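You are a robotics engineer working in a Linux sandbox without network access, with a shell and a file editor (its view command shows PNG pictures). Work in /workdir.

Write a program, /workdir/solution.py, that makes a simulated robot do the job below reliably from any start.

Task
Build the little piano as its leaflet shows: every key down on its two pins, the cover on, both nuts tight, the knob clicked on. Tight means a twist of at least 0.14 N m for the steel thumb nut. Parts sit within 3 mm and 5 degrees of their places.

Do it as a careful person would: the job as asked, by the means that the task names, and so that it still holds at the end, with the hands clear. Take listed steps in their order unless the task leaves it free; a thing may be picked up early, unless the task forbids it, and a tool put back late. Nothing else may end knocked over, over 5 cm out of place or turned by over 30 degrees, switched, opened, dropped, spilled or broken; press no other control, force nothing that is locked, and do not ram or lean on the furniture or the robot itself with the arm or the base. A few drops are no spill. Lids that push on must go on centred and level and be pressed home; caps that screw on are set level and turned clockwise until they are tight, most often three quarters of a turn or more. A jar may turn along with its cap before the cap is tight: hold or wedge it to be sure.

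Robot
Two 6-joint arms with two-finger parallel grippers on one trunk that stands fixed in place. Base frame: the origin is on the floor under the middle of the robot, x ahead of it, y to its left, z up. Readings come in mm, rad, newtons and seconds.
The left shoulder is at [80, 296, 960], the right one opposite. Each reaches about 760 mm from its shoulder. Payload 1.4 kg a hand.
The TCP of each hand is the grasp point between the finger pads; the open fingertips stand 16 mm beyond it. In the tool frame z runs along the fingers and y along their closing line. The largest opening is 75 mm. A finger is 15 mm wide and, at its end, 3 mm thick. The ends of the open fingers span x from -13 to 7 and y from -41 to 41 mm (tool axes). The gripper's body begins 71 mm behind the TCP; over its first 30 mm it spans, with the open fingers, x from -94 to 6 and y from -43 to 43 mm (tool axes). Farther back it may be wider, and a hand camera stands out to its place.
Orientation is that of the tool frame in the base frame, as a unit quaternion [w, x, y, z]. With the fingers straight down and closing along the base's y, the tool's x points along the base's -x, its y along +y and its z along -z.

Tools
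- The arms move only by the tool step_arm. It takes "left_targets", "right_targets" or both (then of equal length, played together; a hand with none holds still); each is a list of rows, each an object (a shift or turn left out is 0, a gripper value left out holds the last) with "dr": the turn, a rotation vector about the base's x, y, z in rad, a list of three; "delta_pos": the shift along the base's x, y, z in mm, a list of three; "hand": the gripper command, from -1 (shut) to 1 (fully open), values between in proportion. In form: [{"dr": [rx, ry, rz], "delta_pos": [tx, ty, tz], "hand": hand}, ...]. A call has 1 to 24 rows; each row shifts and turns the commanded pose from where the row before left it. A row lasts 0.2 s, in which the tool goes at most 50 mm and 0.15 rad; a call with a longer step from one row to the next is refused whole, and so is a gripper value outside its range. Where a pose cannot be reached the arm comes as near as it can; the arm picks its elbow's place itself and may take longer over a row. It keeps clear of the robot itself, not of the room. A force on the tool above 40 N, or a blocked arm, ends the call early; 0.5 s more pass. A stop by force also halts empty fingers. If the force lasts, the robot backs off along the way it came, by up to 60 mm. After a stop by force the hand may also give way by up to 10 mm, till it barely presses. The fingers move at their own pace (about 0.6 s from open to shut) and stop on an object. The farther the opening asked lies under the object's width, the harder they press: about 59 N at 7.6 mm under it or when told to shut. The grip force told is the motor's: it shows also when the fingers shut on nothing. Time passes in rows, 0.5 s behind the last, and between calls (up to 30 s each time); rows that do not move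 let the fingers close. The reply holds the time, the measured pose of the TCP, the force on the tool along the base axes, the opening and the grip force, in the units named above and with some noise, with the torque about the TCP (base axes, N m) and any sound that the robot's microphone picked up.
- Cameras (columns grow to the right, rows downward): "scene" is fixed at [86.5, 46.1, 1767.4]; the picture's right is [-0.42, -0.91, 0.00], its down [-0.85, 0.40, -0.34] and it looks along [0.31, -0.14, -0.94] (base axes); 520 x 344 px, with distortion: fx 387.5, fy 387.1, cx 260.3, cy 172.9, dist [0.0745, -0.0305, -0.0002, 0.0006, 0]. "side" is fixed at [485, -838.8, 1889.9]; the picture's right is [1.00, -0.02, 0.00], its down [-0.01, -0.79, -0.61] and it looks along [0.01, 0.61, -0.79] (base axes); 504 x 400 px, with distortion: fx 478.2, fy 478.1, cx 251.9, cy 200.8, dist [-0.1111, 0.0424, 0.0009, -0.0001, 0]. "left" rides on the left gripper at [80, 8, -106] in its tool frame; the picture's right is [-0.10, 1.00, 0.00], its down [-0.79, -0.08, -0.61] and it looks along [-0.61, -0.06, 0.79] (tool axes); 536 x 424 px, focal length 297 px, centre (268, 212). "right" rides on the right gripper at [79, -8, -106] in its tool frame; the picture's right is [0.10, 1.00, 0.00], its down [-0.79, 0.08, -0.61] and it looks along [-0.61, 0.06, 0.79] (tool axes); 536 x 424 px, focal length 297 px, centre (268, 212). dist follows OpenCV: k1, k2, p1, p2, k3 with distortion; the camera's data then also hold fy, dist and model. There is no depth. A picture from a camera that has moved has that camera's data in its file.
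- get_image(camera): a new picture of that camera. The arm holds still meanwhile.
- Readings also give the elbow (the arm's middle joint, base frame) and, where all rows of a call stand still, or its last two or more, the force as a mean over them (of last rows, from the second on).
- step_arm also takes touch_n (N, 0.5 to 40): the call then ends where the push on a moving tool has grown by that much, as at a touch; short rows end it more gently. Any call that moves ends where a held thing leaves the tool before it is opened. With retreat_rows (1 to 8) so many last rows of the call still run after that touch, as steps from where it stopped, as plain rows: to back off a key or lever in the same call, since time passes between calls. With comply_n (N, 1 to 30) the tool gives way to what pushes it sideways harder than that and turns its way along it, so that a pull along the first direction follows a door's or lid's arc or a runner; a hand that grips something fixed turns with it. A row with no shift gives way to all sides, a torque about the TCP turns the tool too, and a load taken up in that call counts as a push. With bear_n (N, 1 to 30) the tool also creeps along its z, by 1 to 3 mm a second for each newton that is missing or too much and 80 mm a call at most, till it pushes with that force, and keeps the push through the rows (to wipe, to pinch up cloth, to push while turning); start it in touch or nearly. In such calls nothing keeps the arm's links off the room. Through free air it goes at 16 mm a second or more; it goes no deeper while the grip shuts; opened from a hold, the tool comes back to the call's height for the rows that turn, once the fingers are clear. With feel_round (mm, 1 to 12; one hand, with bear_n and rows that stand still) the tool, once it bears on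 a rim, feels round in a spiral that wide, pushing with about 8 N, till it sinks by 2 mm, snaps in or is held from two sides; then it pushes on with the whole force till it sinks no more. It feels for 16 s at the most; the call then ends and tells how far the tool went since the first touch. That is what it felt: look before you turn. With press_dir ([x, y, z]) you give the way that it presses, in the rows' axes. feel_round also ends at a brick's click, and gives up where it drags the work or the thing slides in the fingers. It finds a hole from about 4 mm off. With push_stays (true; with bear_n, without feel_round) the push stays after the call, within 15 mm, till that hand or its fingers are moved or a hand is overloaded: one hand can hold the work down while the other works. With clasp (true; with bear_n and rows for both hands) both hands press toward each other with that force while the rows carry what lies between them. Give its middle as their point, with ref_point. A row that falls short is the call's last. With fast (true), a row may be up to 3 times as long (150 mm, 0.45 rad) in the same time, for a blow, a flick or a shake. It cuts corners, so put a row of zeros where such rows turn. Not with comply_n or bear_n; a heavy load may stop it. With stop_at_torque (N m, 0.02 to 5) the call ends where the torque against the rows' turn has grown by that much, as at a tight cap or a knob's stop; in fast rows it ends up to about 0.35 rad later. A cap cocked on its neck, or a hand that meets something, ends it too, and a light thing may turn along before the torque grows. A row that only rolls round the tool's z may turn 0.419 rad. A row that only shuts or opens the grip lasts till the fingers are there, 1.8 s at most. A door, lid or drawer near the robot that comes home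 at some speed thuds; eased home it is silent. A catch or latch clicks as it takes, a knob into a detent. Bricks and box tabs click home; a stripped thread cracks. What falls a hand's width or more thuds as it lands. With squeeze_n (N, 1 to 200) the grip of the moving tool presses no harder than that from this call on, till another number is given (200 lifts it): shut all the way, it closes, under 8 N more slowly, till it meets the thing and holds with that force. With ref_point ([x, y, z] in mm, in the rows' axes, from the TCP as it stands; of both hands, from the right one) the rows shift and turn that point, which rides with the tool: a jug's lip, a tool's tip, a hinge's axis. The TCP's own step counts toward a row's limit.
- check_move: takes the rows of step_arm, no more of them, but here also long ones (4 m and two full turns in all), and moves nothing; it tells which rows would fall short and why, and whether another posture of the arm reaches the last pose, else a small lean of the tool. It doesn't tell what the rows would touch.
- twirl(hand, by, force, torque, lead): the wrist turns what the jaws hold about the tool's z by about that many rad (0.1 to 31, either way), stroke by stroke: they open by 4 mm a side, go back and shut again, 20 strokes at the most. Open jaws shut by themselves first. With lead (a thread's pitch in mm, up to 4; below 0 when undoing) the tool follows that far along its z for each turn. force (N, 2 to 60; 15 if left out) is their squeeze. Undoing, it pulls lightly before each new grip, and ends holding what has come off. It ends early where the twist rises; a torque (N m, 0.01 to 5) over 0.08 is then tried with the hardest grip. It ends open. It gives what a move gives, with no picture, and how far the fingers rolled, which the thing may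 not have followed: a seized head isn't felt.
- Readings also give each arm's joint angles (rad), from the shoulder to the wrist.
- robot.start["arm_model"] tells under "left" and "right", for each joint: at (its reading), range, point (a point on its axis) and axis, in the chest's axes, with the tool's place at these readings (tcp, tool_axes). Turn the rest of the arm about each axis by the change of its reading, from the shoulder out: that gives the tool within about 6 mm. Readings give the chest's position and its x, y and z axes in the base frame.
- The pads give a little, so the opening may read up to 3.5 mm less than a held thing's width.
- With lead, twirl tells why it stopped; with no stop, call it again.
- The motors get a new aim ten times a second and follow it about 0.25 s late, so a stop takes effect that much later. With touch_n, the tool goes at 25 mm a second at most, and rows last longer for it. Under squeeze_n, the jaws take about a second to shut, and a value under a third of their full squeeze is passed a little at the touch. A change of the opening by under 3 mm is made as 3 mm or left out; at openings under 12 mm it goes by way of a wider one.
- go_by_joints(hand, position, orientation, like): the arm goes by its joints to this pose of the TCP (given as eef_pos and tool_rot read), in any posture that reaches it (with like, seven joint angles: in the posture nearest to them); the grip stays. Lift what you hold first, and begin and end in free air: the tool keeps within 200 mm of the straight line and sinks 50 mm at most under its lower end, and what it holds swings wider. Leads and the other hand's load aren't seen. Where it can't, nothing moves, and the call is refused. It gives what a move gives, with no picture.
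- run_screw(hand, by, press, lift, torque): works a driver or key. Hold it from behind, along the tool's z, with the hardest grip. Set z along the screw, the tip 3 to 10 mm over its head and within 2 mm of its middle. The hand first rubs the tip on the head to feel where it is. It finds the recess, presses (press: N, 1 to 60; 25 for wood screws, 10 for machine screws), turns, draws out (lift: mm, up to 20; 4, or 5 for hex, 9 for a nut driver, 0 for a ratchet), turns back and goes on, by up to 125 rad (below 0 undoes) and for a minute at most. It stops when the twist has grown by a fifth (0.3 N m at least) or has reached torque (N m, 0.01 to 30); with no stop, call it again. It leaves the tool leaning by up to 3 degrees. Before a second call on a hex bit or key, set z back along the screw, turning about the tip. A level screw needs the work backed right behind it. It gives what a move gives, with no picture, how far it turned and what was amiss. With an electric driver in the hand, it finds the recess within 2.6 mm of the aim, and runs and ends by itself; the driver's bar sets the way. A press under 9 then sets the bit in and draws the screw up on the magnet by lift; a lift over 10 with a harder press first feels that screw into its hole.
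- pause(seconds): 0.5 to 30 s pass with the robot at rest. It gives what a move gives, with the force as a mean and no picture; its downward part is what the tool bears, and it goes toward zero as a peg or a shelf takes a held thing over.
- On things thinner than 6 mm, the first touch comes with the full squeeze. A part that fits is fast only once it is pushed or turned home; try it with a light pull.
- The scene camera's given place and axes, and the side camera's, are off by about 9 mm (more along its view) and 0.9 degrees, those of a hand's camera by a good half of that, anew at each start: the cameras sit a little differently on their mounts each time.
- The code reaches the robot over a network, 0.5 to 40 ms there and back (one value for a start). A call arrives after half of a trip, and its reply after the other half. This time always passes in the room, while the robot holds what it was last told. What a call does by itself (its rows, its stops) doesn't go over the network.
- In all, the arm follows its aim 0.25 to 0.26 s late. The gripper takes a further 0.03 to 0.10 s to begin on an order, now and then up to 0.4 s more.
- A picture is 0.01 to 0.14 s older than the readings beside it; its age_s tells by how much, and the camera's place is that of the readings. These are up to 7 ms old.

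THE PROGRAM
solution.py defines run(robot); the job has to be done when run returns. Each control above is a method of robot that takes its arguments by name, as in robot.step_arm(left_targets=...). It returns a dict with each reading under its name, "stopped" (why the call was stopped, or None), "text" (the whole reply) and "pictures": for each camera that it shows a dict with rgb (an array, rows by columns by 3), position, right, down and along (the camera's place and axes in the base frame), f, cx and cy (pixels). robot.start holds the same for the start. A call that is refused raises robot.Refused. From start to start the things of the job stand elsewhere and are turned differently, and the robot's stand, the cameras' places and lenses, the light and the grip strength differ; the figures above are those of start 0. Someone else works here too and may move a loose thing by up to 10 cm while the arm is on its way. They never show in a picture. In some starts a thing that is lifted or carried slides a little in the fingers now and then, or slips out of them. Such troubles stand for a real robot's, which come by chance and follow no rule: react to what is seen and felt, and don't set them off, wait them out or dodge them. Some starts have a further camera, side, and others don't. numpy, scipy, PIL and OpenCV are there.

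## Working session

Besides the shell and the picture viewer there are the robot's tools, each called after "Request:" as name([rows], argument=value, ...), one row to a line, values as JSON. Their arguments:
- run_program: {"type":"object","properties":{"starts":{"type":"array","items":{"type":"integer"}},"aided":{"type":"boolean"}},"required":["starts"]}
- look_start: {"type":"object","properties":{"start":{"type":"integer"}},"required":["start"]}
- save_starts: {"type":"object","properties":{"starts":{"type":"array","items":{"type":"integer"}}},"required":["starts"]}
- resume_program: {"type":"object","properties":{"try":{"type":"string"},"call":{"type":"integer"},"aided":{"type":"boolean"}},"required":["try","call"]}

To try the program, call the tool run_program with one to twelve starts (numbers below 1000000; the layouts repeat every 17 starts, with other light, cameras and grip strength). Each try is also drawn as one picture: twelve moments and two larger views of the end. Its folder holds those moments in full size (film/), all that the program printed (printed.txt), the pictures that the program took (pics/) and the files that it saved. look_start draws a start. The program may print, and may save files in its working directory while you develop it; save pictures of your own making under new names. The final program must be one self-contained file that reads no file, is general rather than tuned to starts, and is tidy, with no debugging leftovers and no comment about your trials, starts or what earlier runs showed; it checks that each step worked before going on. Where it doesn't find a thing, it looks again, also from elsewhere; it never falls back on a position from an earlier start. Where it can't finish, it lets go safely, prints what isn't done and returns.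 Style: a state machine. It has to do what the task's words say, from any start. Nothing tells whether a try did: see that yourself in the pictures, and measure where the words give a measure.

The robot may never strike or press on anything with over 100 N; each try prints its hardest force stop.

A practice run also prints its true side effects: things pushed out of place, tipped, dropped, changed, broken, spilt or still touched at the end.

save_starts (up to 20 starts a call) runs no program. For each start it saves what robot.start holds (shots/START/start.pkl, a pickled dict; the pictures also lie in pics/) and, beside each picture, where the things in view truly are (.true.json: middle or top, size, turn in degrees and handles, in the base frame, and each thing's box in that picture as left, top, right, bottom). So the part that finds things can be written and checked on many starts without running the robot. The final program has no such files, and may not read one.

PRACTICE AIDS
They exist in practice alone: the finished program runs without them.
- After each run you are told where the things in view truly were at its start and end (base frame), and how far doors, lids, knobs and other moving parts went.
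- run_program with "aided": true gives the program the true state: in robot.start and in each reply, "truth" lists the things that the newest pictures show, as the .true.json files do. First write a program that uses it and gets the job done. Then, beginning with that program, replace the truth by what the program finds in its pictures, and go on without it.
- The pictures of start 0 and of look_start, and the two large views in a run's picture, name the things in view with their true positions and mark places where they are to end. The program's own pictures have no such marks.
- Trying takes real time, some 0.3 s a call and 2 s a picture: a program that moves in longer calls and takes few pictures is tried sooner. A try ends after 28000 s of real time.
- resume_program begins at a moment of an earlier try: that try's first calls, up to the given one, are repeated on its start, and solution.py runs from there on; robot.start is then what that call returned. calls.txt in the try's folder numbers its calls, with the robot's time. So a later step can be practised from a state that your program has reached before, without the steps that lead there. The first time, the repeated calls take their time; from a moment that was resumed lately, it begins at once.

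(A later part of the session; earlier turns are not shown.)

```bash
cd /workdir && cat src/d_belief.py src/e_arm.py
```

```text
# --------------------------------------------------------------------------
# One Kalman filter holds the arms' true build and the things' places
# --------------------------------------------------------------------------
class Belief:
    def __init__(self):
        self.mean, self.cov = np.zeros(0), np.zeros((0, 0))
        self.first_mean, self.first_sigma = np.zeros(0), np.zeros(0)

    def allot(self, sigma, mean=0.0):
        """Adds unknowns and returns their indices."""
        index = len(self.mean) + np.arange(len(sigma))
        mean = np.broadcast_to(mean, len(sigma))
        self.mean, self.first_mean = np.r_[self.mean, mean], np.r_[self.first_mean, mean]
        self.first_sigma = np.r_[self.first_sigma, sigma]
        self.cov = np.pad(self.cov, (0, len(sigma)))
        self.cov[index, index] = np.square(sigma)
        return index

    def fade(self, index, kept):
        """Lets unknowns of zero mean drift, keeping only a share of what is known."""
        self.mean[index] *= kept
        self.cov[index] *= kept
        self.cov[:, index] *= kept
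        self.cov[index, index] += (1 - kept ** 2) * self.first_sigma[index] ** 2

    def surprise(self, rows, gap):
        return gap @ np.linalg.solve(rows @ self.cov @ rows.T + np.eye(len(gap)), gap)

    def absorb(self, rows, gap):
        """Takes in readings of unit noise; a surprising one counts for less."""
        noise = max(1.0, self.surprise(rows, gap) / 20) ** 2
        shared = rows @ self.cov
        gain = np.linalg.solve(shared @ rows.T + noise * np.eye(len(gap)), shared).T
        self.mean = self.mean + gain @ gap
        self.cov = self.cov - gain @ shared
        self.cov = (self.cov + self.cov.T) / 2


# Joint readings, and on which side of its play each joint rests (-1..1).
Stance = namedtuple("Stance", "q play")


class ArmModel:
    """Where the tool and the camera truly are for given joint readings."""

    def __init__(self, belief, start, side):
        self.belief = belief
        self.kinematics = Kinematics(start["arm_model"][side], start["chest position"])
        self.given_mount = inv(read_pose(start, side)) @ camera_pose(start["pictures"][side])
        self.offset = belief.allot([3.5 * DEG] * 6)
        self.footing = belief.allot([10, 10, 10, 1.5 * DEG, 1.5 * DEG, 0.1 * DEG])
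        self.mounting = belief.allot([4.5] * 3 + [0.55 * DEG] * 3)
        self.play = belief.allot(np.array([8, 3, 3, 4, 8, 8]) * 0.01 * DEG,
                                 np.array([13, 0, 0, 0, 6, 6]) * 0.01 * DEG)
        self.sag = belief.allot([0.5 * DEG] * 3)
        self.slop = belief.allot([0.08 * DEG, 0.06 * DEG, 0.06 * DEG] + [0.12 * DEG] * 3)
        self.pictured = Stance(np.zeros(6), np.zeros(6))

    def mount(self):
        return self.given_mount @ twist_pose(self.belief.mean[self.mounting])

    def base(self):
        at = self.kinematics.base
        return pose(at) @ twist_pose(self.belief.mean[self.footing]) @ pose(-at)

    def kept(self, q):
        """How much of the slop that the last picture showed still holds at q."""
        return np.exp(-np.linalg.norm(q - self.pictured.q, axis=-1, keepdims=True) / 0.3)

    def levers(self, q):
        frames = self.kinematics.frames(q)
        reach = [np.linalg.norm(f[..., :2, 3] - self.kinematics.base[:2], axis=-1) for f in frames]
        return np.stack([(reach[5] + reach[6]) / 2 - reach[i] for i in (1, 2, 3)], -1) / 400

    def deviation(self, q, play):
        x = self.belief.mean
        out = x[self.offset] - x[self.play] * play + x[self.slop] * self.kept(q)
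        out[..., 1:4] += x[self.sag] * self.levers(q)
        return out

    def tool(self, stance):
        return self.base() @ self.kinematics.forward(stance.q + self.deviation(*stance))

    def angles_for(self, tool, play=0.0):
        """The readings that bring the tool to true poses, and the room that they leave."""
        true = self.kinematics.inverse(inv(self.base()) @ tool)
        q = true - self.deviation(true - self.belief.mean[self.offset], play)
        elbow_room, wrist_room = true[..., 2] - self.kinematics.straight - 0.15, -10 * DEG - true[..., 3]
        return q, np.minimum(self.kinematics.room(q), np.minimum(elbow_room, wrist_room))

    def camera_motion(self, stance):
        """The camera's twist in the base frame for a change of each unknown."""
        frames = self.base() @ np.array(self.kinematics.frames(stance.q + self.deviation(*stance)))
        screws = np.array([adjoint(f)[:, 3 + k] for f, k in zip(frames, Kinematics.AXES)]).T
        out = np.zeros((6, len(self.belief.mean)))
        out[:, self.offset] = out[:, self.slop] = screws
        out[:, self.play] = -screws * stance.play
        out[:, self.sag] = screws[:, 1:4] * self.levers(stance.q)
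        out[:, self.footing] = adjoint(self.base() @ pose(self.kinematics.base))
        out[:, self.mounting] = adjoint(frames[6] @ self.mount())
        return out

    def begin_picture(self, stance):
        moved = np.abs(stance.q - self.pictured.q).max() > 0.0012
        self.belief.fade(self.slop, self.kept(stance.q)[0] * (0.8 if moved else 0.99))
        self.pictured = stance


def read_pose(reply, side):
    w, x, y, z = reply[side + "_tool_rot"]
    return pose(reply[side + "_eef_pos"], Rotation.from_quat([x, y, z, w]).as_matrix())


class Thing:
    """A part of the kit. It lies on the table, flat or askew, is held by an arm or sits on the case."""

    def __init__(self, belief, shape, at, sigma=(30, 30, 0.3)):
        self.belief, self.shape = belief, shape
        self.holder = self.grip = self.carrier = self.seat = self.fallen = None
        self.index = belief.allot(sigma, (*at[:2, 3], yaw_of(at)))
        self.sightings = self.misses = 0
        self.failed_holds = []

    @property
    def pose(self):
        if self.holder:
            return self.holder.tool @ self.grip
        if self.askew:
            return self.fallen @ twist_pose(self.belief.mean[self.index])
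        x, y, yaw = self.belief.mean[self.index]
        if self.carrier:
            return self.carrier.pose @ self.seat @ flat_pose(x, y, 0, yaw)
        return flat_pose(x, y, TABLE, yaw)

    @property
    def lean(self):
        """The angle by which a seated part stands askew."""
        return self.belief.mean[self.index[2]]

    @property
    def middle(self):
        return carry(self.pose, self.shape.middle)

    @property
    def loose(self):
        return not (self.holder or self.carrier)

    @property
    def askew(self):
        return self.fallen is not None

    def motion(self):
        """Its twist in the base frame for a change of each unknown."""
        out = self.carrier.motion() if self.carrier else np.zeros((6, len(self.belief.mean)))
        screws = adjoint(self.pose if self.carrier or self.askew else pose(self.pose[:3, 3]))
        out[:, self.index] = screws if self.askew else screws[:, [0, 1, 5]]
        return out

    def doubt(self, shift, angle):
        """Allows for the thing having been moved by about so much."""
        sigma = np.repeat((shift, angle), 3) if self.askew else (shift, shift, angle)
        self.belief.cov[self.index, self.index] += np.square(sigma)

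    def topple(self, at):
        """Takes it to lie near a pose that is not flat on the table."""
        self.fallen, self.index = at, self.belief.allot([12] * 3 + [0.25] * 3)

    def lay(self, at, shift, angle):
        self.holder = self.carrier = self.fallen = None
        self.index = self.index[:3]
        self.belief.fade(self.index, 0.0)
        self.belief.mean[self.index] = *at[:2, 3], yaw_of(at)
        self.belief.cov[self.index, self.index] = np.square([shift, shift, angle])

    def sit(self, case, seat):
        """Takes it to be on its seat, somewhere within the play of its bores."""
        self.lay(np.eye(4), 0.25, (0.2 if self.shape is COVER else 1.4) * DEG)
        self.carrier, self.seat = case, seat


def sighting_rows(model, stance, thing):
    """Where the camera should see the thing, and how that twists with each unknown."""
    at = thing.pose
    rows = adjoint(inv(at)) @ (thing.motion() - model.camera_motion(stance))
    return inv(model.tool(stance) @ model.mount()) @ at, rows


def sighting_equation(model, stance, thing, fit):
    """A fit of a thing (of the fingers, for None) as a reading for the filter."""
    if thing is None:
        expected, rows = inv(model.mount()), np.zeros((6, len(model.belief.mean)))
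        rows[:, model.mounting] = -adjoint(model.mount())
        wobble = spread_of(0.3, 0.25 * DEG)
    else:
        expected, rows = sighting_rows(model, stance, thing)
        wobble = spread_of(0.04, 0.03 * DEG) if thing.shape is CASE else spread_of(0.3, 0.35 * DEG)
    noise = np.linalg.cholesky(np.eye(6) + fit.root @ wobble @ fit.root.T)
    gap = fit.target - fit.root @ pose_twist(inv(fit.pose) @ expected)
    return np.linalg.solve(noise, fit.root @ rows), np.linalg.solve(noise, gap)


def spread_of(shift, angle):
    return np.diag(np.r_[np.broadcast_to(shift, 3), np.broadcast_to(angle, 3)] ** 2.0)


def replay(belief, shots):
    """Runs the filter over the shots again, linearised about its present mean."""
    about, equations = belief.mean.copy(), []
    for model, stance, sightings in shots:
        about[model.slop] = 0
    belief.mean = about.copy()
    for model, stance, sightings in shots:
        equations.append([sighting_equation(model, stance, *s) for s in sightings])
    belief.mean, belief.cov = belief.first_mean.copy(), np.diag(belief.first_sigma ** 2)
    for (model, stance, _), shot in zip(shots, equations):
        model.begin_picture(stance)
        for rows, gap in shot:
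            belief.absorb(rows, gap - rows @ (belief.mean - about))


# --------------------------------------------------------------------------
# An arm: true poses in, rows for step_arm out
# --------------------------------------------------------------------------
OPEN, SHUT = 75.0, 4.0
ROW_SHIFT, ROW_TURN = 45.0, 0.14
FULL_SQUEEZE = 200


class Trouble(Exception):
    """A step did not work."""


class Lost(Trouble):
    def __init__(self, thing):
        super().__init__(f"the {thing.shape.name} is not where it was")
        self.thing = thing


class Dropped(Trouble):
    def __init__(self, thing):
        super().__init__(f"the {thing.shape.name} slipped out of the fingers")
        self.thing = thing


def tool_spheres(width):
    """Centres and radii that fill the fingers, the gripper's body and the camera."""
    spheres = []
    for z, count in ((14, 3), (9, 4), (3, 5), (-5, 5), (-15, 5), (-32, 4), (-55, 3)):
        thickness = np.interp(-z, -FINGER[4:7, 2], FINGER[4:7, 1])
        for x in np.linspace(6, max(-7 - 0.9 * max(12 - z, 0), -80), count):
            spheres += [(x, side * (width / 2 + y), z, 0) for side in (1, -1) for y in (0, thickness)]
    spheres += [(x, y, -86, 16) for x in (-80, -44, -8) for y in (-40, 0, 40)]
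    return np.array(spheres + [(-44, 0, -130, 38), (80, 0, -108, 22), (40, 0, -112, 12)], float)


def guard_spheres(width):
    """The spheres round the fingers, the gripper's body and the camera that the robot keeps off its own trunk."""
    finger = np.array([(1, -1, 9, 22), (-12, -2, -28, 37), (-45, 6, -47, 32), (-1, 18, -53, 24), (-86, 17, -63, 25)])
    half = np.vstack([finger + (0, width / 2, 0, 0), [(-79, 28, -81, 30), (0, 32, -71, 21), (93, 5, -119, 18)]])
    return np.vstack([half, half * (1, -1, 1, 1), [(40, 0, -115, 23)]])


def over(tool, height):
    """The poses at a height over tool poses; close to the robot's beam they stand off from it."""
    off = np.minimum(height * np.interp(tool[..., 0, 3], (165, 205), (0.9, 0)), 30)
    return shifted(tool, np.multiply.outer(off, (1, 0, 0)) + height * UP)


class Arm:
    def __init__(self, robot, belief, side):
        self.robot, self.side = robot, side
        self.model = ArmModel(belief, robot.start, side)
        self.kinematics = self.model.kinematics
        self.lens = Lens(robot.start["pictures"][side])
        self.stance = Stance(self.kinematics.inverse(read_pose(robot.start, side)), np.zeros(6))
        self.sounds = ""
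        self.read(robot.start)
        self.aim, self.free_lead = self.stance.q, -1.0
        self.held, self.held_width, self.seat_yaw = None, 0.0, 0.0

    @property
    def tool(self):
        return self.model.tool(self.stance)

    @property
    def camera(self):
        return self.tool @ self.model.mount()

    def read(self, reply):
        q = self.kinematics.inverse(read_pose(reply, self.side))
        self.stance = Stance(q, np.clip(self.stance.play + (q - self.stance.q) / (0.15 * DEG), -1, 1))
        self.width = reply[self.side + "_width"]
        self.force = np.array(reply.get(self.side + "_mean force", reply[self.side + "_wrist_force"]))
        self.torque = np.array(reply[self.side + "_wrist_torque"])
        self.sounds += str(reply.get("heard") or "")
        self.reply = reply

    def take(self, thing, grip):
        self.held, self.held_width, self.seat_yaw, self.sounds = thing, self.width, 0.0, ""
        thing.holder, thing.grip, thing.carrier = self, grip, None

    def load(self):
        return carry(self.held.grip, self.held.shape.rim()) if self.held else ()

    def spheres(self, q, local):
        """Spheres given in the tool frame, and those of the wrist, where a stack of readings puts them."""
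        frames = self.kinematics.frames(q)
        wrist = [frames[3][:, :3, 3], frames[5][:, :3, 3], (frames[4] @ (45, 0, 0, 1))[:, :3]]
        return np.concatenate([carry(frames[6], local[:, :3]), np.stack(wrist, 1)], 1), np.r_[local[:, 3], 50, 45, 42]

    def rows_through(self, angles):
        """Rows from the aim through the given joint angles, none of them too long."""
        rows, last = [], self.aim
        for q in angles:
            for count in itertools.count(1):
                poses = self.kinematics.forward(np.linspace(last, q, count + 1))
                steps = [(b[:3, 3] - a[:3, 3], rot_log(b[:3, :3] @ a[:3, :3].T)) for a, b in zip(poses, poses[1:])]
                if all(np.linalg.norm(s) < ROW_SHIFT and np.linalg.norm(r) < ROW_TURN for s, r in steps):
                    break
            rows += [{"delta_pos": s.tolist(), "dr": r.tolist()} for s, r in steps]
            last = q
        return rows

    def play(self, angles, width=None, rest=0, **options):
        """Runs through joint angles, then rests for some rows; False if it was cut short."""
        rows = self.rows_through(angles) + [{"delta_pos": [0, 0, 0]} for _ in range(rest)]
        if width is not None:
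            rows[0]["hand"] = float(np.clip(2 * width / OPEN - 1, -1, 1))
        height, fall = self.tool[2, 3], -sum(row["delta_pos"][2] for row in rows)
        for first in range(0, len(rows), 24):
            self.read(self.robot.step_arm(**{self.side + "_targets": rows[first:first + 24]}, **options))
            cut_short = self.reply["stopped"] or "short" in self.reply["text"] or "reach" in self.reply["text"]
            if cut_short:
                self.read(self.robot.pause(seconds=0.5))
                self.aim = self.stance.q
            if self.held and self.width < self.held_width - 4:
                self.aim = self.stance.q
                raise Dropped(self.held)
            if cut_short:
                return False
        self.aim = angles[-1] if len(angles) else self.aim
        if fall > 1 and height - self.tool[2, 3] > min(0.7 * fall, 8):
            self.free_lead = min(self.lead[2], -1.0)
        return True

    def set_width(self, width, **options):
        return self.play([], width, rest=2, **options)

    def line_to(self, goal, step, start=None):
        """Joint angles along the straight line to a true pose, about step mm apart."""
        start = self.tool if start is None else start
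        shift, spin = goal[:3, 3] - start[:3, 3], rot_log(goal[:3, :3] @ start[:3, :3].T)
        count = max(1, math.ceil((np.linalg.norm(shift) + 150 * np.linalg.norm(spin)) / step))
        shares = np.arange(1, count + 1) / count
        poses = pose(start[:3, 3] + shares[:, None] * shift, [rot_exp(s * spin) @ start[:3, :3] for s in shares])
        side = self.stance.play
        for _ in range(2):
            angles, _ = self.model.angles_for(poses, side)
            side = np.clip(self.stance.play + (angles - self.stance.q) / (0.3 * DEG), -1, 1)
        return list(angles)

    def move(self, goal, step=15.0, **options):
        return self.play(self.line_to(goal, step), **options)

    def rise(self, height, step=5.0):
        """Goes up, and on by what the soft joints left out."""
        goal = over(self.tool, height)
        for extra in (6, 0, 0):
            if not self.glide(shifted(goal, extra * UP), step, rest=2) or (goal - self.tool)[2, 3] < 6:
                break

    def glide(self, goal, step=2.0, **options):
        """Moves to a true pose, the aim keeping its lead over the arm."""
        lead = self.aim - self.stance.q
        return self.play([q + lead for q in self.line_to(goal, step)], **{"rest": 1, **options})

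    def sway(self, shifts, spins=None, about=None, **options):
        """Leads the aim through shifts and turns (about a point), each counted from where it is now."""
        aim = self.kinematics.forward(self.aim)
        spins = np.zeros_like(shifts) if spins is None else spins
        turns = np.array([rot_exp(spin) for spin in spins])
        lever = NOWHERE if about is None else self.tool[:3, 3] - about
        aims = pose(aim[:3, 3] + shifts + turns @ lever - lever, turns @ aim[:3, :3])
        return self.play(list(self.kinematics.inverse(aims)), **{"rest": 1, **options})

    def nudge(self, shift, spin=NOWHERE, about=None, **options):
        return self.sway(np.array([shift], float), [spin], about, **options)

    def orbit(self, radius):
        """Stirs the aim round in a spiral, out to the radius and back."""
        angles = np.arange(1, 23) * 0.85
        radii = radius * np.minimum(np.linspace(0.45, 1.1, 22), np.linspace(7, 0, 22))
        return self.sway(radii[:, None] * turn(2, angles)[:, :, 0])

    def rock(self, about, angle):
        """Turns the aim to and fro about an upright axis."""
        angles = angle * np.sin(np.linspace(0, 2 * math.pi, 13)[1:])
        return self.sway(np.zeros((12, 3)), angles[:, None] * UP, about)

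    def give(self, force):
        """How far under the tool the aim must lie for the soft joints to press with a force."""
        reach = np.linalg.norm((self.tool[:3, 3] - self.kinematics.base)[:2])
        return force * max(reach, 380) ** 2 / 88000

    @property
    def lead(self):
        """How far the aim lies beyond the tool."""
        aim, tool = self.kinematics.forward(np.array([self.aim, self.stance.q]))
        return (aim - tool)[:3, 3]

    @property
    def pressing(self):
        """How much farther the aim lies under the tool than it does when the tool sinks freely."""
        return self.free_lead - self.lead[2]

    def descend(self, goal, engaged=0.0):
        """Sinks to a true pose in small steps, steering down to `engaged` mm over it; False if held up."""
        refusals = 0
        for count in range(45):
            height = (self.tool - goal)[2, 3]
            if height < 0.7 or self.pressing > 6 or refusals > 2:
                break
            beside, free = (over(goal, max(height - 10, 0)) - self.tool)[:2, 3], height - engaged
            fall = np.clip((free if free > 0 else height) / 4, 1.3, 4)
            if 0 < free < 4 and np.linalg.norm(beside) > 0.6 and count < 25:
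                fall = 0.4
            gain = 0.5 if free > -0.5 else 0.0
            spin = 0.4 * gain * rot_log(goal[:3, :3] @ self.tool[:3, :3].T)
            refusals += not self.nudge(np.r_[gain * beside, -fall], spin)
        return (self.tool - goal)[2, 3] < 1.5

    def relax(self):
        """Takes the aim back to where the tool is, so that it presses on nothing."""
        self.play([self.stance.q], rest=1)
```

```bash
cd /workdir && cat src/f_world.py
```

```text
# --------------------------------------------------------------------------
# The bench: what is known of it, looking at it, and moving over it
# --------------------------------------------------------------------------
STOCK = {KEY_C: 2, KEY_D: 3, KEY_E: 2, KEY_TOP: 1, BLACK: 5, COVER: 1, NUT: 2, KNOB: 1}
CARRY_HEIGHT, TRAVEL_HEIGHT = TABLE + 58, TABLE + 100
PARK_HEADINGS = (0.45, 1.05, -0.1)
TRUNK = Shape("beam and shoulders", [(-120, -432, 790, 150, 432, 852),
                                     (-120, 234, 850, 98, 366, 1000), (-120, -366, 850, 98, -234, 1000)])
POSTS = Shape("room round pins, studs and shaft", [(-85, 80, 0, 85, 120, PIN_TOP), (-116, 13, 0, -92, 37, SHAFT_TOP)]
              + [(x - 12, y - 12, 0, x + 12, y + 12, STUD_TOP) for x, y in STUDS])


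def box_distance(points, boxes):
    excess = np.maximum(boxes[:, 0] - points[..., None, :], points[..., None, :] - boxes[:, 1])
    return (np.linalg.norm(np.maximum(excess, 0), axis=-1) + np.minimum(excess.max(-1), 0)).min(-1)


def gaps_to(solids, centres, radii):
    """For each row of spheres, the least gap (up to 40 mm) to any of the solids."""
    gaps = np.full(len(centres), 40.0)
    for shape, at in solids:
        low, high = shape.boxes[:, 0].min(0), shape.boxes[:, 1].max(0)
        local = carry(inv(at), centres)
        rows, columns = np.nonzero((np.abs(local - (low + high) / 2) - (high - low) / 2).max(-1) < radii + 40)
        np.minimum.at(gaps, rows, box_distance(local[rows, columns], shape.boxes) - radii[columns])
    return gaps


class Bench:
    def __init__(self, robot):
        self.robot, self.belief = robot, Belief()
        self.arms = [Arm(robot, self.belief, side) for side in ("left", "right")]
        self.case, self.leaflet, self.parts, self.hints, self.marks = None, None, [], [], []
        self.fixed_cameras = [name for name in ("scene", "side") if name in robot.start["pictures"]]
        self.scene, self.scene_error, self.as_pictured, self.searches = None, np.eye(4), None, 0
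        self.shots, self.rng = [], np.random.default_rng(0)

    @property
    def things(self):
        return [self.case] + self.parts

    def solids(self, without=()):
        return [(t.shape, t.pose) for t in self.things if t and t not in without]

    def fixtures(self):
        return [] if self.leaflet is None else [(LEAFLET, self.scene_error @ self.leaflet)]

    def clearance(self, arm, tools, width, solids=(), load=()):
        """For true tool poses: joint room, the gap to the fixtures and the gap to the solids."""
        q, room = arm.model.angles_for(tools)
        wide, near = np.full(len(tools), -1.0), np.full(len(tools), -1.0)
        within = room > 0
        load = np.c_[np.reshape(load, (-1, 3)), np.zeros(len(load))]
        as_read, radii = arm.spheres(q[within], np.vstack([tool_spheres(width), load]))
        centres = carry(tools[within] @ inv(arm.kinematics.forward(q[within])), as_read)
        heights = centres[..., 2] - radii - TABLE
        over_table = np.where((radii > 0) | (heights < 0.5), heights, 40).min(1)
        wide[within] = np.min([over_table, self.trunk_gap(arm, q[within], width),
                               gaps_to(self.fixtures() + [(TRUNK, pose((4, 0, 0)))], centres, radii)], 0)
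        near[within] = gaps_to(solids, centres, radii)
        return room, wide, near

    @staticmethod
    def trunk_gap(arm, q, width):
        """How far a stack of readings stays from where the robot stops the arm before its trunk."""
        return gaps_to([(TRUNK, np.eye(4))], *arm.spheres(q, guard_spheres(width))) + 2

    # ---- moving ----------------------------------------------------------
    def park(self, arm, outward=PARK_HEADINGS[0]):
        heading = outward if arm.side == "left" else -outward
        spot = arm.kinematics.base + turn(2, heading) @ (250, 0, 40)
        if np.linalg.norm(arm.tool[:3, 3] - spot) > 30:
            self.fly(arm, pose(spot, tool_turn(heading, 12 * DEG)))

    def travel(self, arm, goal, width=None):
        for other in self.arms:
            if other is not arm:
                self.park(other)
        self.fly(arm, goal, width)

    @staticmethod
    def lifted(arm, tool, height):
        """Joint angles over a pose, as near to the height as the arm reaches."""
        heights = np.linspace(0, max(height - tool[2, 3], 0), 6)
        q, room = arm.model.angles_for(np.array([over(tool, h) for h in heights]))
        return q[:max(1, np.argmin(np.r_[np.minimum.accumulate(room[1:]) > 0.02, False]) + 1)]

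    def ways(self, arm, goal):
        """Ways to a goal as joint angles up, across and down, the plainest first; a load goes low if it can."""
        close = np.linalg.norm(pose_twist(inv(arm.tool) @ goal) * [1, 1, 1, 150, 150, 150]) < 25
        low = [(CARRY_HEIGHT, CARRY_HEIGHT), (CARRY_HEIGHT, TRAVEL_HEIGHT)] if arm.held else []
        for heights in [(0, 0)] if close else low + [(TRAVEL_HEIGHT, TRAVEL_HEIGHT)]:
            up, down = self.lifted(arm, arm.tool, heights[0]), self.lifted(arm, goal, heights[1])
            yield up, self.route(arm, [up[-1], down[-1]]), down
        drawn_in = [self.drawn_in(arm, q) for q in (up[-1], down[-1])]
        for via in (drawn_in[:1], drawn_in[1:], drawn_in):
            yield up, self.route(arm, [up[-1]] + via + [down[-1]]), down

    def risk(self, arm, angles):
        """Adds up along a way how closely it passes other things."""
        tools, solids = arm.model.tool(Stance(angles, 0.0)), self.solids([arm.held])
        solids += [(POSTS, self.case.pose)] if self.case else []
        _, wide, near = self.clearance(arm, tools, arm.width, solids, arm.load())
        wanting = np.maximum(20 - wide, 0) ** 2 * (1 + 4 * (wide < 2))
        wanting += np.maximum(16 - near, 0) ** 2 * (1 + 4 * (near < 4))
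        return wanting[1:] @ np.linalg.norm(np.diff(carry(tools, [(0, 0, 0), (80, 0, 0)]), axis=0), axis=2).max(1) / 100

    def fly(self, arm, goal, width=None):
        """Goes up, over to the goal by the clearest of a few routes, and down to it."""
        best = np.inf, None
        for k, way in enumerate(self.ways(arm, goal)):
            if best[0] < 8 * k:
                break
            best = min(best, (self.risk(arm, way[1]) + 8 * k, way), key=lambda option: option[0])
        up, across, down = best[1]
        if not arm.play(list(up[2::2]) + list(across) + list(down[::-1][1:]), width, rest=2):
            arm.sway(np.array([(20, 0, 0), (25, 0, 15)]) * (arm.tool[0, 3] < 330, 0, 1))
            raise Trouble(f"the {arm.side} arm was stopped on its way")
        if arm.model.tool(Stance(down[-1], 0.0))[2, 3] > goal[2, 3] + 12:
            arm.aim = arm.aim + 0.6 * (arm.stance.q - arm.aim)

    @staticmethod
    def drawn_in(arm, q):
        home = arm.kinematics.inverse(pose(arm.kinematics.base + (340, 0, -20), tool_turn(0)))
        return np.r_[np.clip(q[0], -1.0, 1.0), home[1:5], q[5]]

    @staticmethod
    def route(arm, stops):
        """Eased joint angles through the stops that never sag under the lower end and keep a load level."""
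        path = [stops[0]]
        for a, b in zip(stops, stops[1:]):
            ends = arm.model.tool(Stance(np.array([a, b]), 0.0))
            count = math.ceil(max(np.linalg.norm(ends[0, :3, 3] - ends[1, :3, 3]) / 26, np.abs(b - a).max() / 0.09, 1))
            shares = np.linspace(0, 1, count + 1)[1:, None]
            shares = shares ** 2 * (3 - 2 * shares)
            q = a + shares * (b - a)
            tools = arm.model.tool(Stance(q, 0.0))
            tools[:, 2, 3] = np.maximum(tools[:, 2, 3], ends[:, 2, 3].min())
            upward = unit(ends[0, 2, :3] + shares * (ends[1] - ends[0])[2, :3])
            slants = np.cross(np.einsum("nij,nj->ni", tools[:, :3, :3], upward), UP)
            for share in (1, 0.5, 0) if arm.held else (0,):
                levelled = [rot_exp(share * slant) for slant in slants] @ tools[:, :3, :3]
                raised, room = arm.model.angles_for(pose(tools[:, :3, 3], levelled))
                if room.min() > 0:
                    break
            path += list(np.where(room[:, None] > 0, raised, q))

    # ---- looking ---------------------------------------------------------
    def photograph(self, arm, fingers=True):
        view = View(self.robot.get_image(camera=arm.side)["pictures"][arm.side])
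        view.mask_gripper(arm.model.mount(), arm.width, 2 if fingers else 8, fingers)
        arm.model.begin_picture(arm.stance)
        if self.shots is not None:
            self.shots.append((arm.model, arm.stance, []))
        return view

    def hiding(self, camera, without=()):
        return [(shape, inv(camera) @ at) for shape, at in self.solids(without) + self.fixtures()]

    def note(self, arm, thing, fit):
        self.belief.absorb(*sighting_equation(arm.model, arm.stance, thing, fit))
        if self.shots is not None:
            self.shots[-1][2].append((thing, fit))

    def sight(self, arm, view, thing, least_share, shift=0.7, angle=0.7 * DEG):
        """Fits a thing near where it is believed to be; None if it is hardly in view."""
        expected, rows = sighting_rows(arm.model, arm.stance, thing)
        others = self.hiding(arm.camera, [thing])
        if np.linalg.norm(carry(expected, thing.shape.middle)) > (650 if thing is self.case else 420):
            return None
        samples, share = view.visible(thing.shape, expected, others)
        if len(samples) < 16 or share < least_share:
            return None
        spread = 1.5 * rows @ self.belief.cov @ rows.T + flat_spread(thing.shape, shift, angle)
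        return view.fit(thing.shape, expected, spread, others)

    def look(self, arm, view=None, wanted=None):
        """Takes a picture and updates all that lies in it; returns it and who was confirmed."""
        view, seen, eye = view or self.photograph(arm), [], arm.camera[:3, 3]
        lying = sorted((t for t in self.parts if t.loose), key=lambda t: np.linalg.norm(t.middle - eye))
        for thing in [self.case] + self.marks + lying:
            placed = thing.carrier or thing
            share, enough = (0, 0.55) if thing is self.case else (0.2, 0.48) if thing is wanted else (0.45 * thing.loose, 0.62)
            fit = self.sight(arm, view, thing, share)
            if fit and trust(fit) < max(enough, 0.55) + 0.06 and fit.seen > 0.12 and not thing.carrier:
                wider = self.sight(arm, view, thing, share, 4, 4 * DEG)
                fit = wider if wider and trust(wider) > trust(fit) + 0.1 else fit
            if fit and trust(fit) > enough:
                if thing.shape in WHITES and thing.loose and not thing.askew and thing.sightings < 3 and fit.seen > 0.8:
                    fit = self.identify(arm, view, thing, fit)
                surprise = self.belief.surprise(*sighting_equation(arm.model, arm.stance, thing, fit))
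                if surprise > 30 and placed not in seen:
                    gap = pose_twist(inv(thing.pose) @ arm.camera @ fit.pose)
                    placed.doubt(np.linalg.norm(gap[:2]), abs(gap[5]))
                self.note(arm, thing, fit)
                placed.sightings, placed.misses = placed.sightings + 1, 0
                seen += {thing, placed}
            elif fit and (fit.seen > 0.7 or thing is self.case and trust(fit) < 0.3):
                thing.misses += 1
        return view, seen

    def unsettle(self):
        """Forgets where within their play the seated parts stand."""
        for mark in self.marks:
            mark.sit(self.case, mark.seat)

    def identify(self, arm, view, key, fit):
        """Tries the other kinds of white key, also end for end, and keeps what fits best."""
        half_turn = pose(2 * key.shape.middle, turn(2, math.pi))
        others, best = self.hiding(arm.camera, [key]), (merit(fit) + 0.03, key.shape, fit)
        for shape, at in itertools.product(WHITES, (fit.pose, fit.pose @ half_turn)):
            rival = view.fit(shape, at, flat_spread(shape, 1, 0.5 * DEG) + spread_of(0.3, 0.002), others)
            if rival and merit(rival) > best[0]:
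                best = merit(rival), shape, rival
        if best[2] is not fit:
            key.shape, key.sightings = best[1], 0
            key.lay(arm.camera @ best[2].pose, 10, 10 * DEG)
        return best[2]

    def discover(self, arm, view, fallen_at=None):
        """Adds the unknown parts that lie in the picture, flat or else askew near where one fell."""
        self.parts = [t for t in self.parts if not t.loose or t.misses < 2]
        motion = arm.model.camera_motion(arm.stance)
        spread = motion @ self.belief.cov @ motion.T
        for shapes, tries in ((WHITES, 28), ((BLACK,), 10), ((COVER,), 4), ((NUT,), 6), ((KNOB,), 4)):
            if set(shapes) & set(self.missing()):
                for shape, fit in view.candidates(shapes, arm.camera, spread, self.hiding(arm.camera), tries):
                    self.admit(arm, shape, fit)
        known, others = [t.shape for t in self.parts], self.hiding(arm.camera)
        for shape in STOCK if fallen_at is not None else ():
            if known.count(shape) < STOCK[shape]:
                for _, fit in view.without(others).candidates([shape], arm.camera, spread, others, 24, fallen_at):
                    if self.may_rest(shape, arm.camera @ fit.pose) and self.admit(arm, shape, fit, True):
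                        break

    def may_rest(self, shape, at):
        """Whether a part that is not flat on the table could lie at a pose, on other things."""
        feet = carry(at, shape.outline())[:, 2] - TABLE
        under = [carry(at, (*point[:2], 4)) for _, point in shape.tints]
        clash = any(covers(s, place, p, 0) for s, place in self.solids() for p in under)
        borne = outline_gaps(shape, at[None], self.solids())[0] < 3
        clear = outline_gaps(shape, at[None], self.fixtures())[0] > 0
        return borne and clear and not clash and -5 < feet.min() < 45 and feet.max() > 5 and tilt_of(at) < 0.55

    def admit(self, arm, shape, fit, askew=False):
        """Takes a good fit in a free place for a part, and a fair one for a hint."""
        at = arm.camera @ fit.pose
        points = carry(at, [shape.core] + [(x, y, shape.height / 2) for _, (x, y, _) in shape.tints])
        taken = any(covers(s, place, p, 0) for s, place in self.solids() + self.fixtures() for p in points)
        if taken or fit.seen < 0.3 or trust(fit) < 0.6 or not self.on_patch(points[0], 40):
            return False
        near = np.linalg.norm(points[0] - arm.camera[:3, 3]) < 400
        if trust(fit) > 0.68 and fit.seen > 0.8 and fit.holes > (0.45 if askew else 0.25) and near:
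            self.parts.append(Thing(self.belief, shape, at))
            if askew:
                self.parts[-1].topple(at)
            self.note(arm, self.parts[-1], fit)
            return True
        if trust(fit) > 0.66 or shape is COVER:
            self.hints.append((shape, at))
        return False

    def missing(self):
        known = [t.shape for t in self.parts if t.sightings or not t.loose]
        return [shape for shape, count in STOCK.items() if known.count(shape) < count]

    def find_case(self):
        """Finds the case with a fixed camera, the arms standing aside in one way after another."""
        for _ in PARK_HEADINGS:
            for arm in self.arms:
                self.park(arm, PARK_HEADINGS[self.searches % len(PARK_HEADINGS)])
            self.searches += 1
            if any(self.spot_case(name) for name in self.fixed_cameras):
                return
        raise Trouble("the case and its leaflet are not in sight")

    def spot_case(self, name):
        """Looks for the case, and the first time also for the leaflet, in a picture of a fixed camera."""
        picture = self.robot.get_image(camera=name)["pictures"][name]
        view, camera = View(picture), camera_pose(picture)
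        seated = [t for t in self.parts if t.carrier]
        case = view.locate(CASE, camera, table_spots((450, 0), 550, 6), [(t.shape, t.seat) for t in seated])
        if case is not None and self.leaflet is None:
            self.leaflet = view.locate(LEAFLET, camera, table_spots(case[:2, 3], 420, 8), (), case[:3, 3])
            self.scene = view.tint("wood"), Lens(picture), camera
        if case is None or self.leaflet is None:
            return False
        self.case, self.as_pictured = Thing(self.belief, CASE, self.scene_error @ case, (15, 15, 0.03)), case
        for thing in seated:
            thing.carrier = self.case
        return True

    def before_leaflet(self, points):
        """How far points lie to the right of the leaflet's middle, and how far before its foot."""
        local = carry(inv(self.scene_error @ self.leaflet), points)
        return local[..., 0], -local[..., 1]

    def on_patch(self, points, margin=0.0):
        """Which points lie on this kit's patch of the table."""
        aside, before = self.before_leaflet(points)
        return np.maximum(np.abs(aside) - 520, np.abs(before - 220) - 320).clip(140 - points[..., 0]) < margin

    def on_table(self, points):
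        """Which points the fixed camera does not show as the wood of the floor or of other furniture."""
        wood, lens, camera = self.scene
        local = carry(inv(self.scene_error @ camera), points)
        return ~(wood[lens.pixels(lens.project(local))] & lens.shows(local))

    def viewpoints(self, arm, around, heights, count=4000):
        """Clear, reachable poses at random around a point."""
        spots = np.c_[around[:2] + self.rng.uniform(-300, 300, (count, 2)), TABLE + self.rng.uniform(*heights, count)]
        heading = np.arctan2(*(spots - arm.kinematics.base)[:, 1::-1].T)
        yaw, pitch, roll = self.rng.uniform((-1.7, -0.6, -0.4), (1.7, 0.7, 0.4), (count, 3)).T
        tools = pose(spots, tool_turn(heading + yaw, pitch, roll))
        aside, before = self.before_leaflet(spots)
        clear = (before > np.where(np.abs(aside) < 480, 30, 160)) & (np.abs(heading) < 1.35)
        tools = tools[(arm.model.angles_for(tools)[1] > 0.15) & clear][:700]
        return tools[self.clearance(arm, tools, OPEN)[1] > 39]

    @staticmethod
    def in_view(arm, tools, points, width):
        """For each tool pose, how finely (px per mm) the camera shows each point; 0 if not."""
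        lens, cameras = copy.copy(arm.lens), tools @ arm.model.mount()
        lens.mask_gripper(arm.model.mount(), width, 12)
        local = (points - cameras[:, None, :3, 3]) @ cameras[:, :3, :3]
        distance = np.linalg.norm(local, axis=-1)
        steepness = (cameras[:, None, 2, 3] - points[:, 2]) / distance
        return lens.shows(local) * steepness * lens.focal / distance

    def views_of_case(self, arm, heights, width, finest=1.5):
        """Poses from which the arm's camera shows the case, and how well."""
        marks = carry(self.case.pose, [(x, y, 15) for x in np.linspace(-122, 108, 5) for y in (-6, 35, 80, 128)])
        tools = self.viewpoints(arm, self.case.middle, heights)
        return tools, np.minimum(self.in_view(arm, tools, marks, width), finest).mean(1)

    def check_case(self):
        """Looks at the case from the best pose of either arm."""
        options = [(detail / (2 if arm.held else 1), arm, tool) for arm in self.arms
                   for tool, detail in zip(*self.views_of_case(arm, (110, 200), arm.width))]
        _, arm, tool = max(options, key=lambda option: option[0])
        self.travel(arm, tool)
        if self.case not in self.look(arm)[1]:
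            raise Lost(self.case)

    def calibrate(self, arm):
        """Learns the arm's true build from views of the case and of its own fingers."""
        model, belief, good = arm.model, self.belief, 0
        for _ in range(14):
            width = OPEN if good < 4 else SHUT
            heights, finest = ((140, 220), 0.9) if good < 2 else ((100, 200), 1.5)
            tools, detail = self.views_of_case(arm, heights, width, finest)
            if len(tools) == 0 or detail.max() < 0.15:
                break
            order = np.argsort(-detail)[:8 if good < 2 else 70]
            self.travel(arm, max(tools[order[detail[order] > 0.5 * detail.max()]], key=lambda t: self.news(arm, t)), width)
            view = self.photograph(arm, fingers=False)
            to_tool = adjoint(model.mount())
            spread = belief.cov[np.ix_(model.mounting, model.mounting)] + spread_of(1, 0.005)
            fit = view.fit(finger_shape(arm.width), inv(model.mount()), to_tool @ spread @ to_tool.T)
            if width == OPEN and fit and fit.support > 0.6:
                self.note(arm, None, fit)
            view.mask_gripper(model.mount(), arm.width)
            good += self.case in self.look(arm, view)[1]
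            replay(belief, self.shots)
            if good == 7:
                break
            if self.case.misses >= 2:
                self.find_case()
        return good >= 4

    def news(self, arm, tool):
        """How uncertain the camera's place is at a pose, and so how much a picture there tells."""
        _, rows = sighting_rows(arm.model, Stance(arm.model.angles_for(tool)[0], np.zeros(6)), self.case)
        return np.linalg.slogdet(rows @ self.belief.cov @ rows.T + spread_of(0.3, 0.003))[1]

    def survey(self, lost_at=None, views=30):
        """Looks over the table, first around the case or where a part was lost, till no part is missing."""
        self.parts = [t for t in self.parts if t.sightings or not t.askew]
        centre, reach = (self.case.middle, 330) if lost_at is None else (lost_at, 120)
        cells = table_spots(self.case.middle[:2], 700, 35)
        cells = np.c_[cells, np.full(len(cells), TABLE)]
        cells = cells[self.on_patch(cells)]
        if lost_at is None:
            cells = cells[[not covers(CASE, self.case.pose, cell + UP, 0) for cell in cells]]
        weight = np.exp(-(np.linalg.norm(cells - centre, axis=1) / reach) ** 2) + 0.02
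        weight *= np.where(self.on_table(cells), 1, 0.05)
        patches = cells[:, None] + [(0, 0, 0), (25, 25, 0), (25, -25, 0), (-25, 25, 0), (-25, -25, 0)]
        arm, hinted = None, [np.zeros(3)]
        for _ in range(views):
            missing = self.missing()
            if not missing:
                break
            hints = [(t.shape, t.pose) for t in self.parts if t.loose and not t.sightings] + self.hints
            for shape, at in hints:
                points = carry(at, np.vstack([shape.middle, shape.outline(12)]))
                if np.linalg.norm(hinted - points[0], axis=1).min() > 25:
                    hinted.append(points[0])
                    patches, weight = np.concatenate([patches, points[None]]), np.r_[weight, 12 if shape in missing else 2]
            self.hints, options = [], []
            for one in self.arms:
                around = patches[self.rng.choice(len(weight), p=weight ** 2 / (weight ** 2).sum()), 0]
                tools = self.viewpoints(one, around, (80, 210))
                detail = self.in_view(one, tools, patches.reshape(-1, 3), SHUT).reshape(len(tools), len(patches), 5)
                gains = np.clip(2.5 * (detail.mean(2) - 0.5), 0, 1) * (detail > 0).all(2)
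                options += [(gain @ weight * (1.3 if one is arm else 1), one, tool, gain) for tool, gain in zip(tools, gains)]
            if options:
                _, arm, tool, gain = max(options, key=lambda option: option[0])
                self.travel(arm, tool, SHUT)
                self.discover(arm, self.look(arm)[0], lost_at)
                weight *= 1 - 0.85 * gain
        return not self.missing()
```

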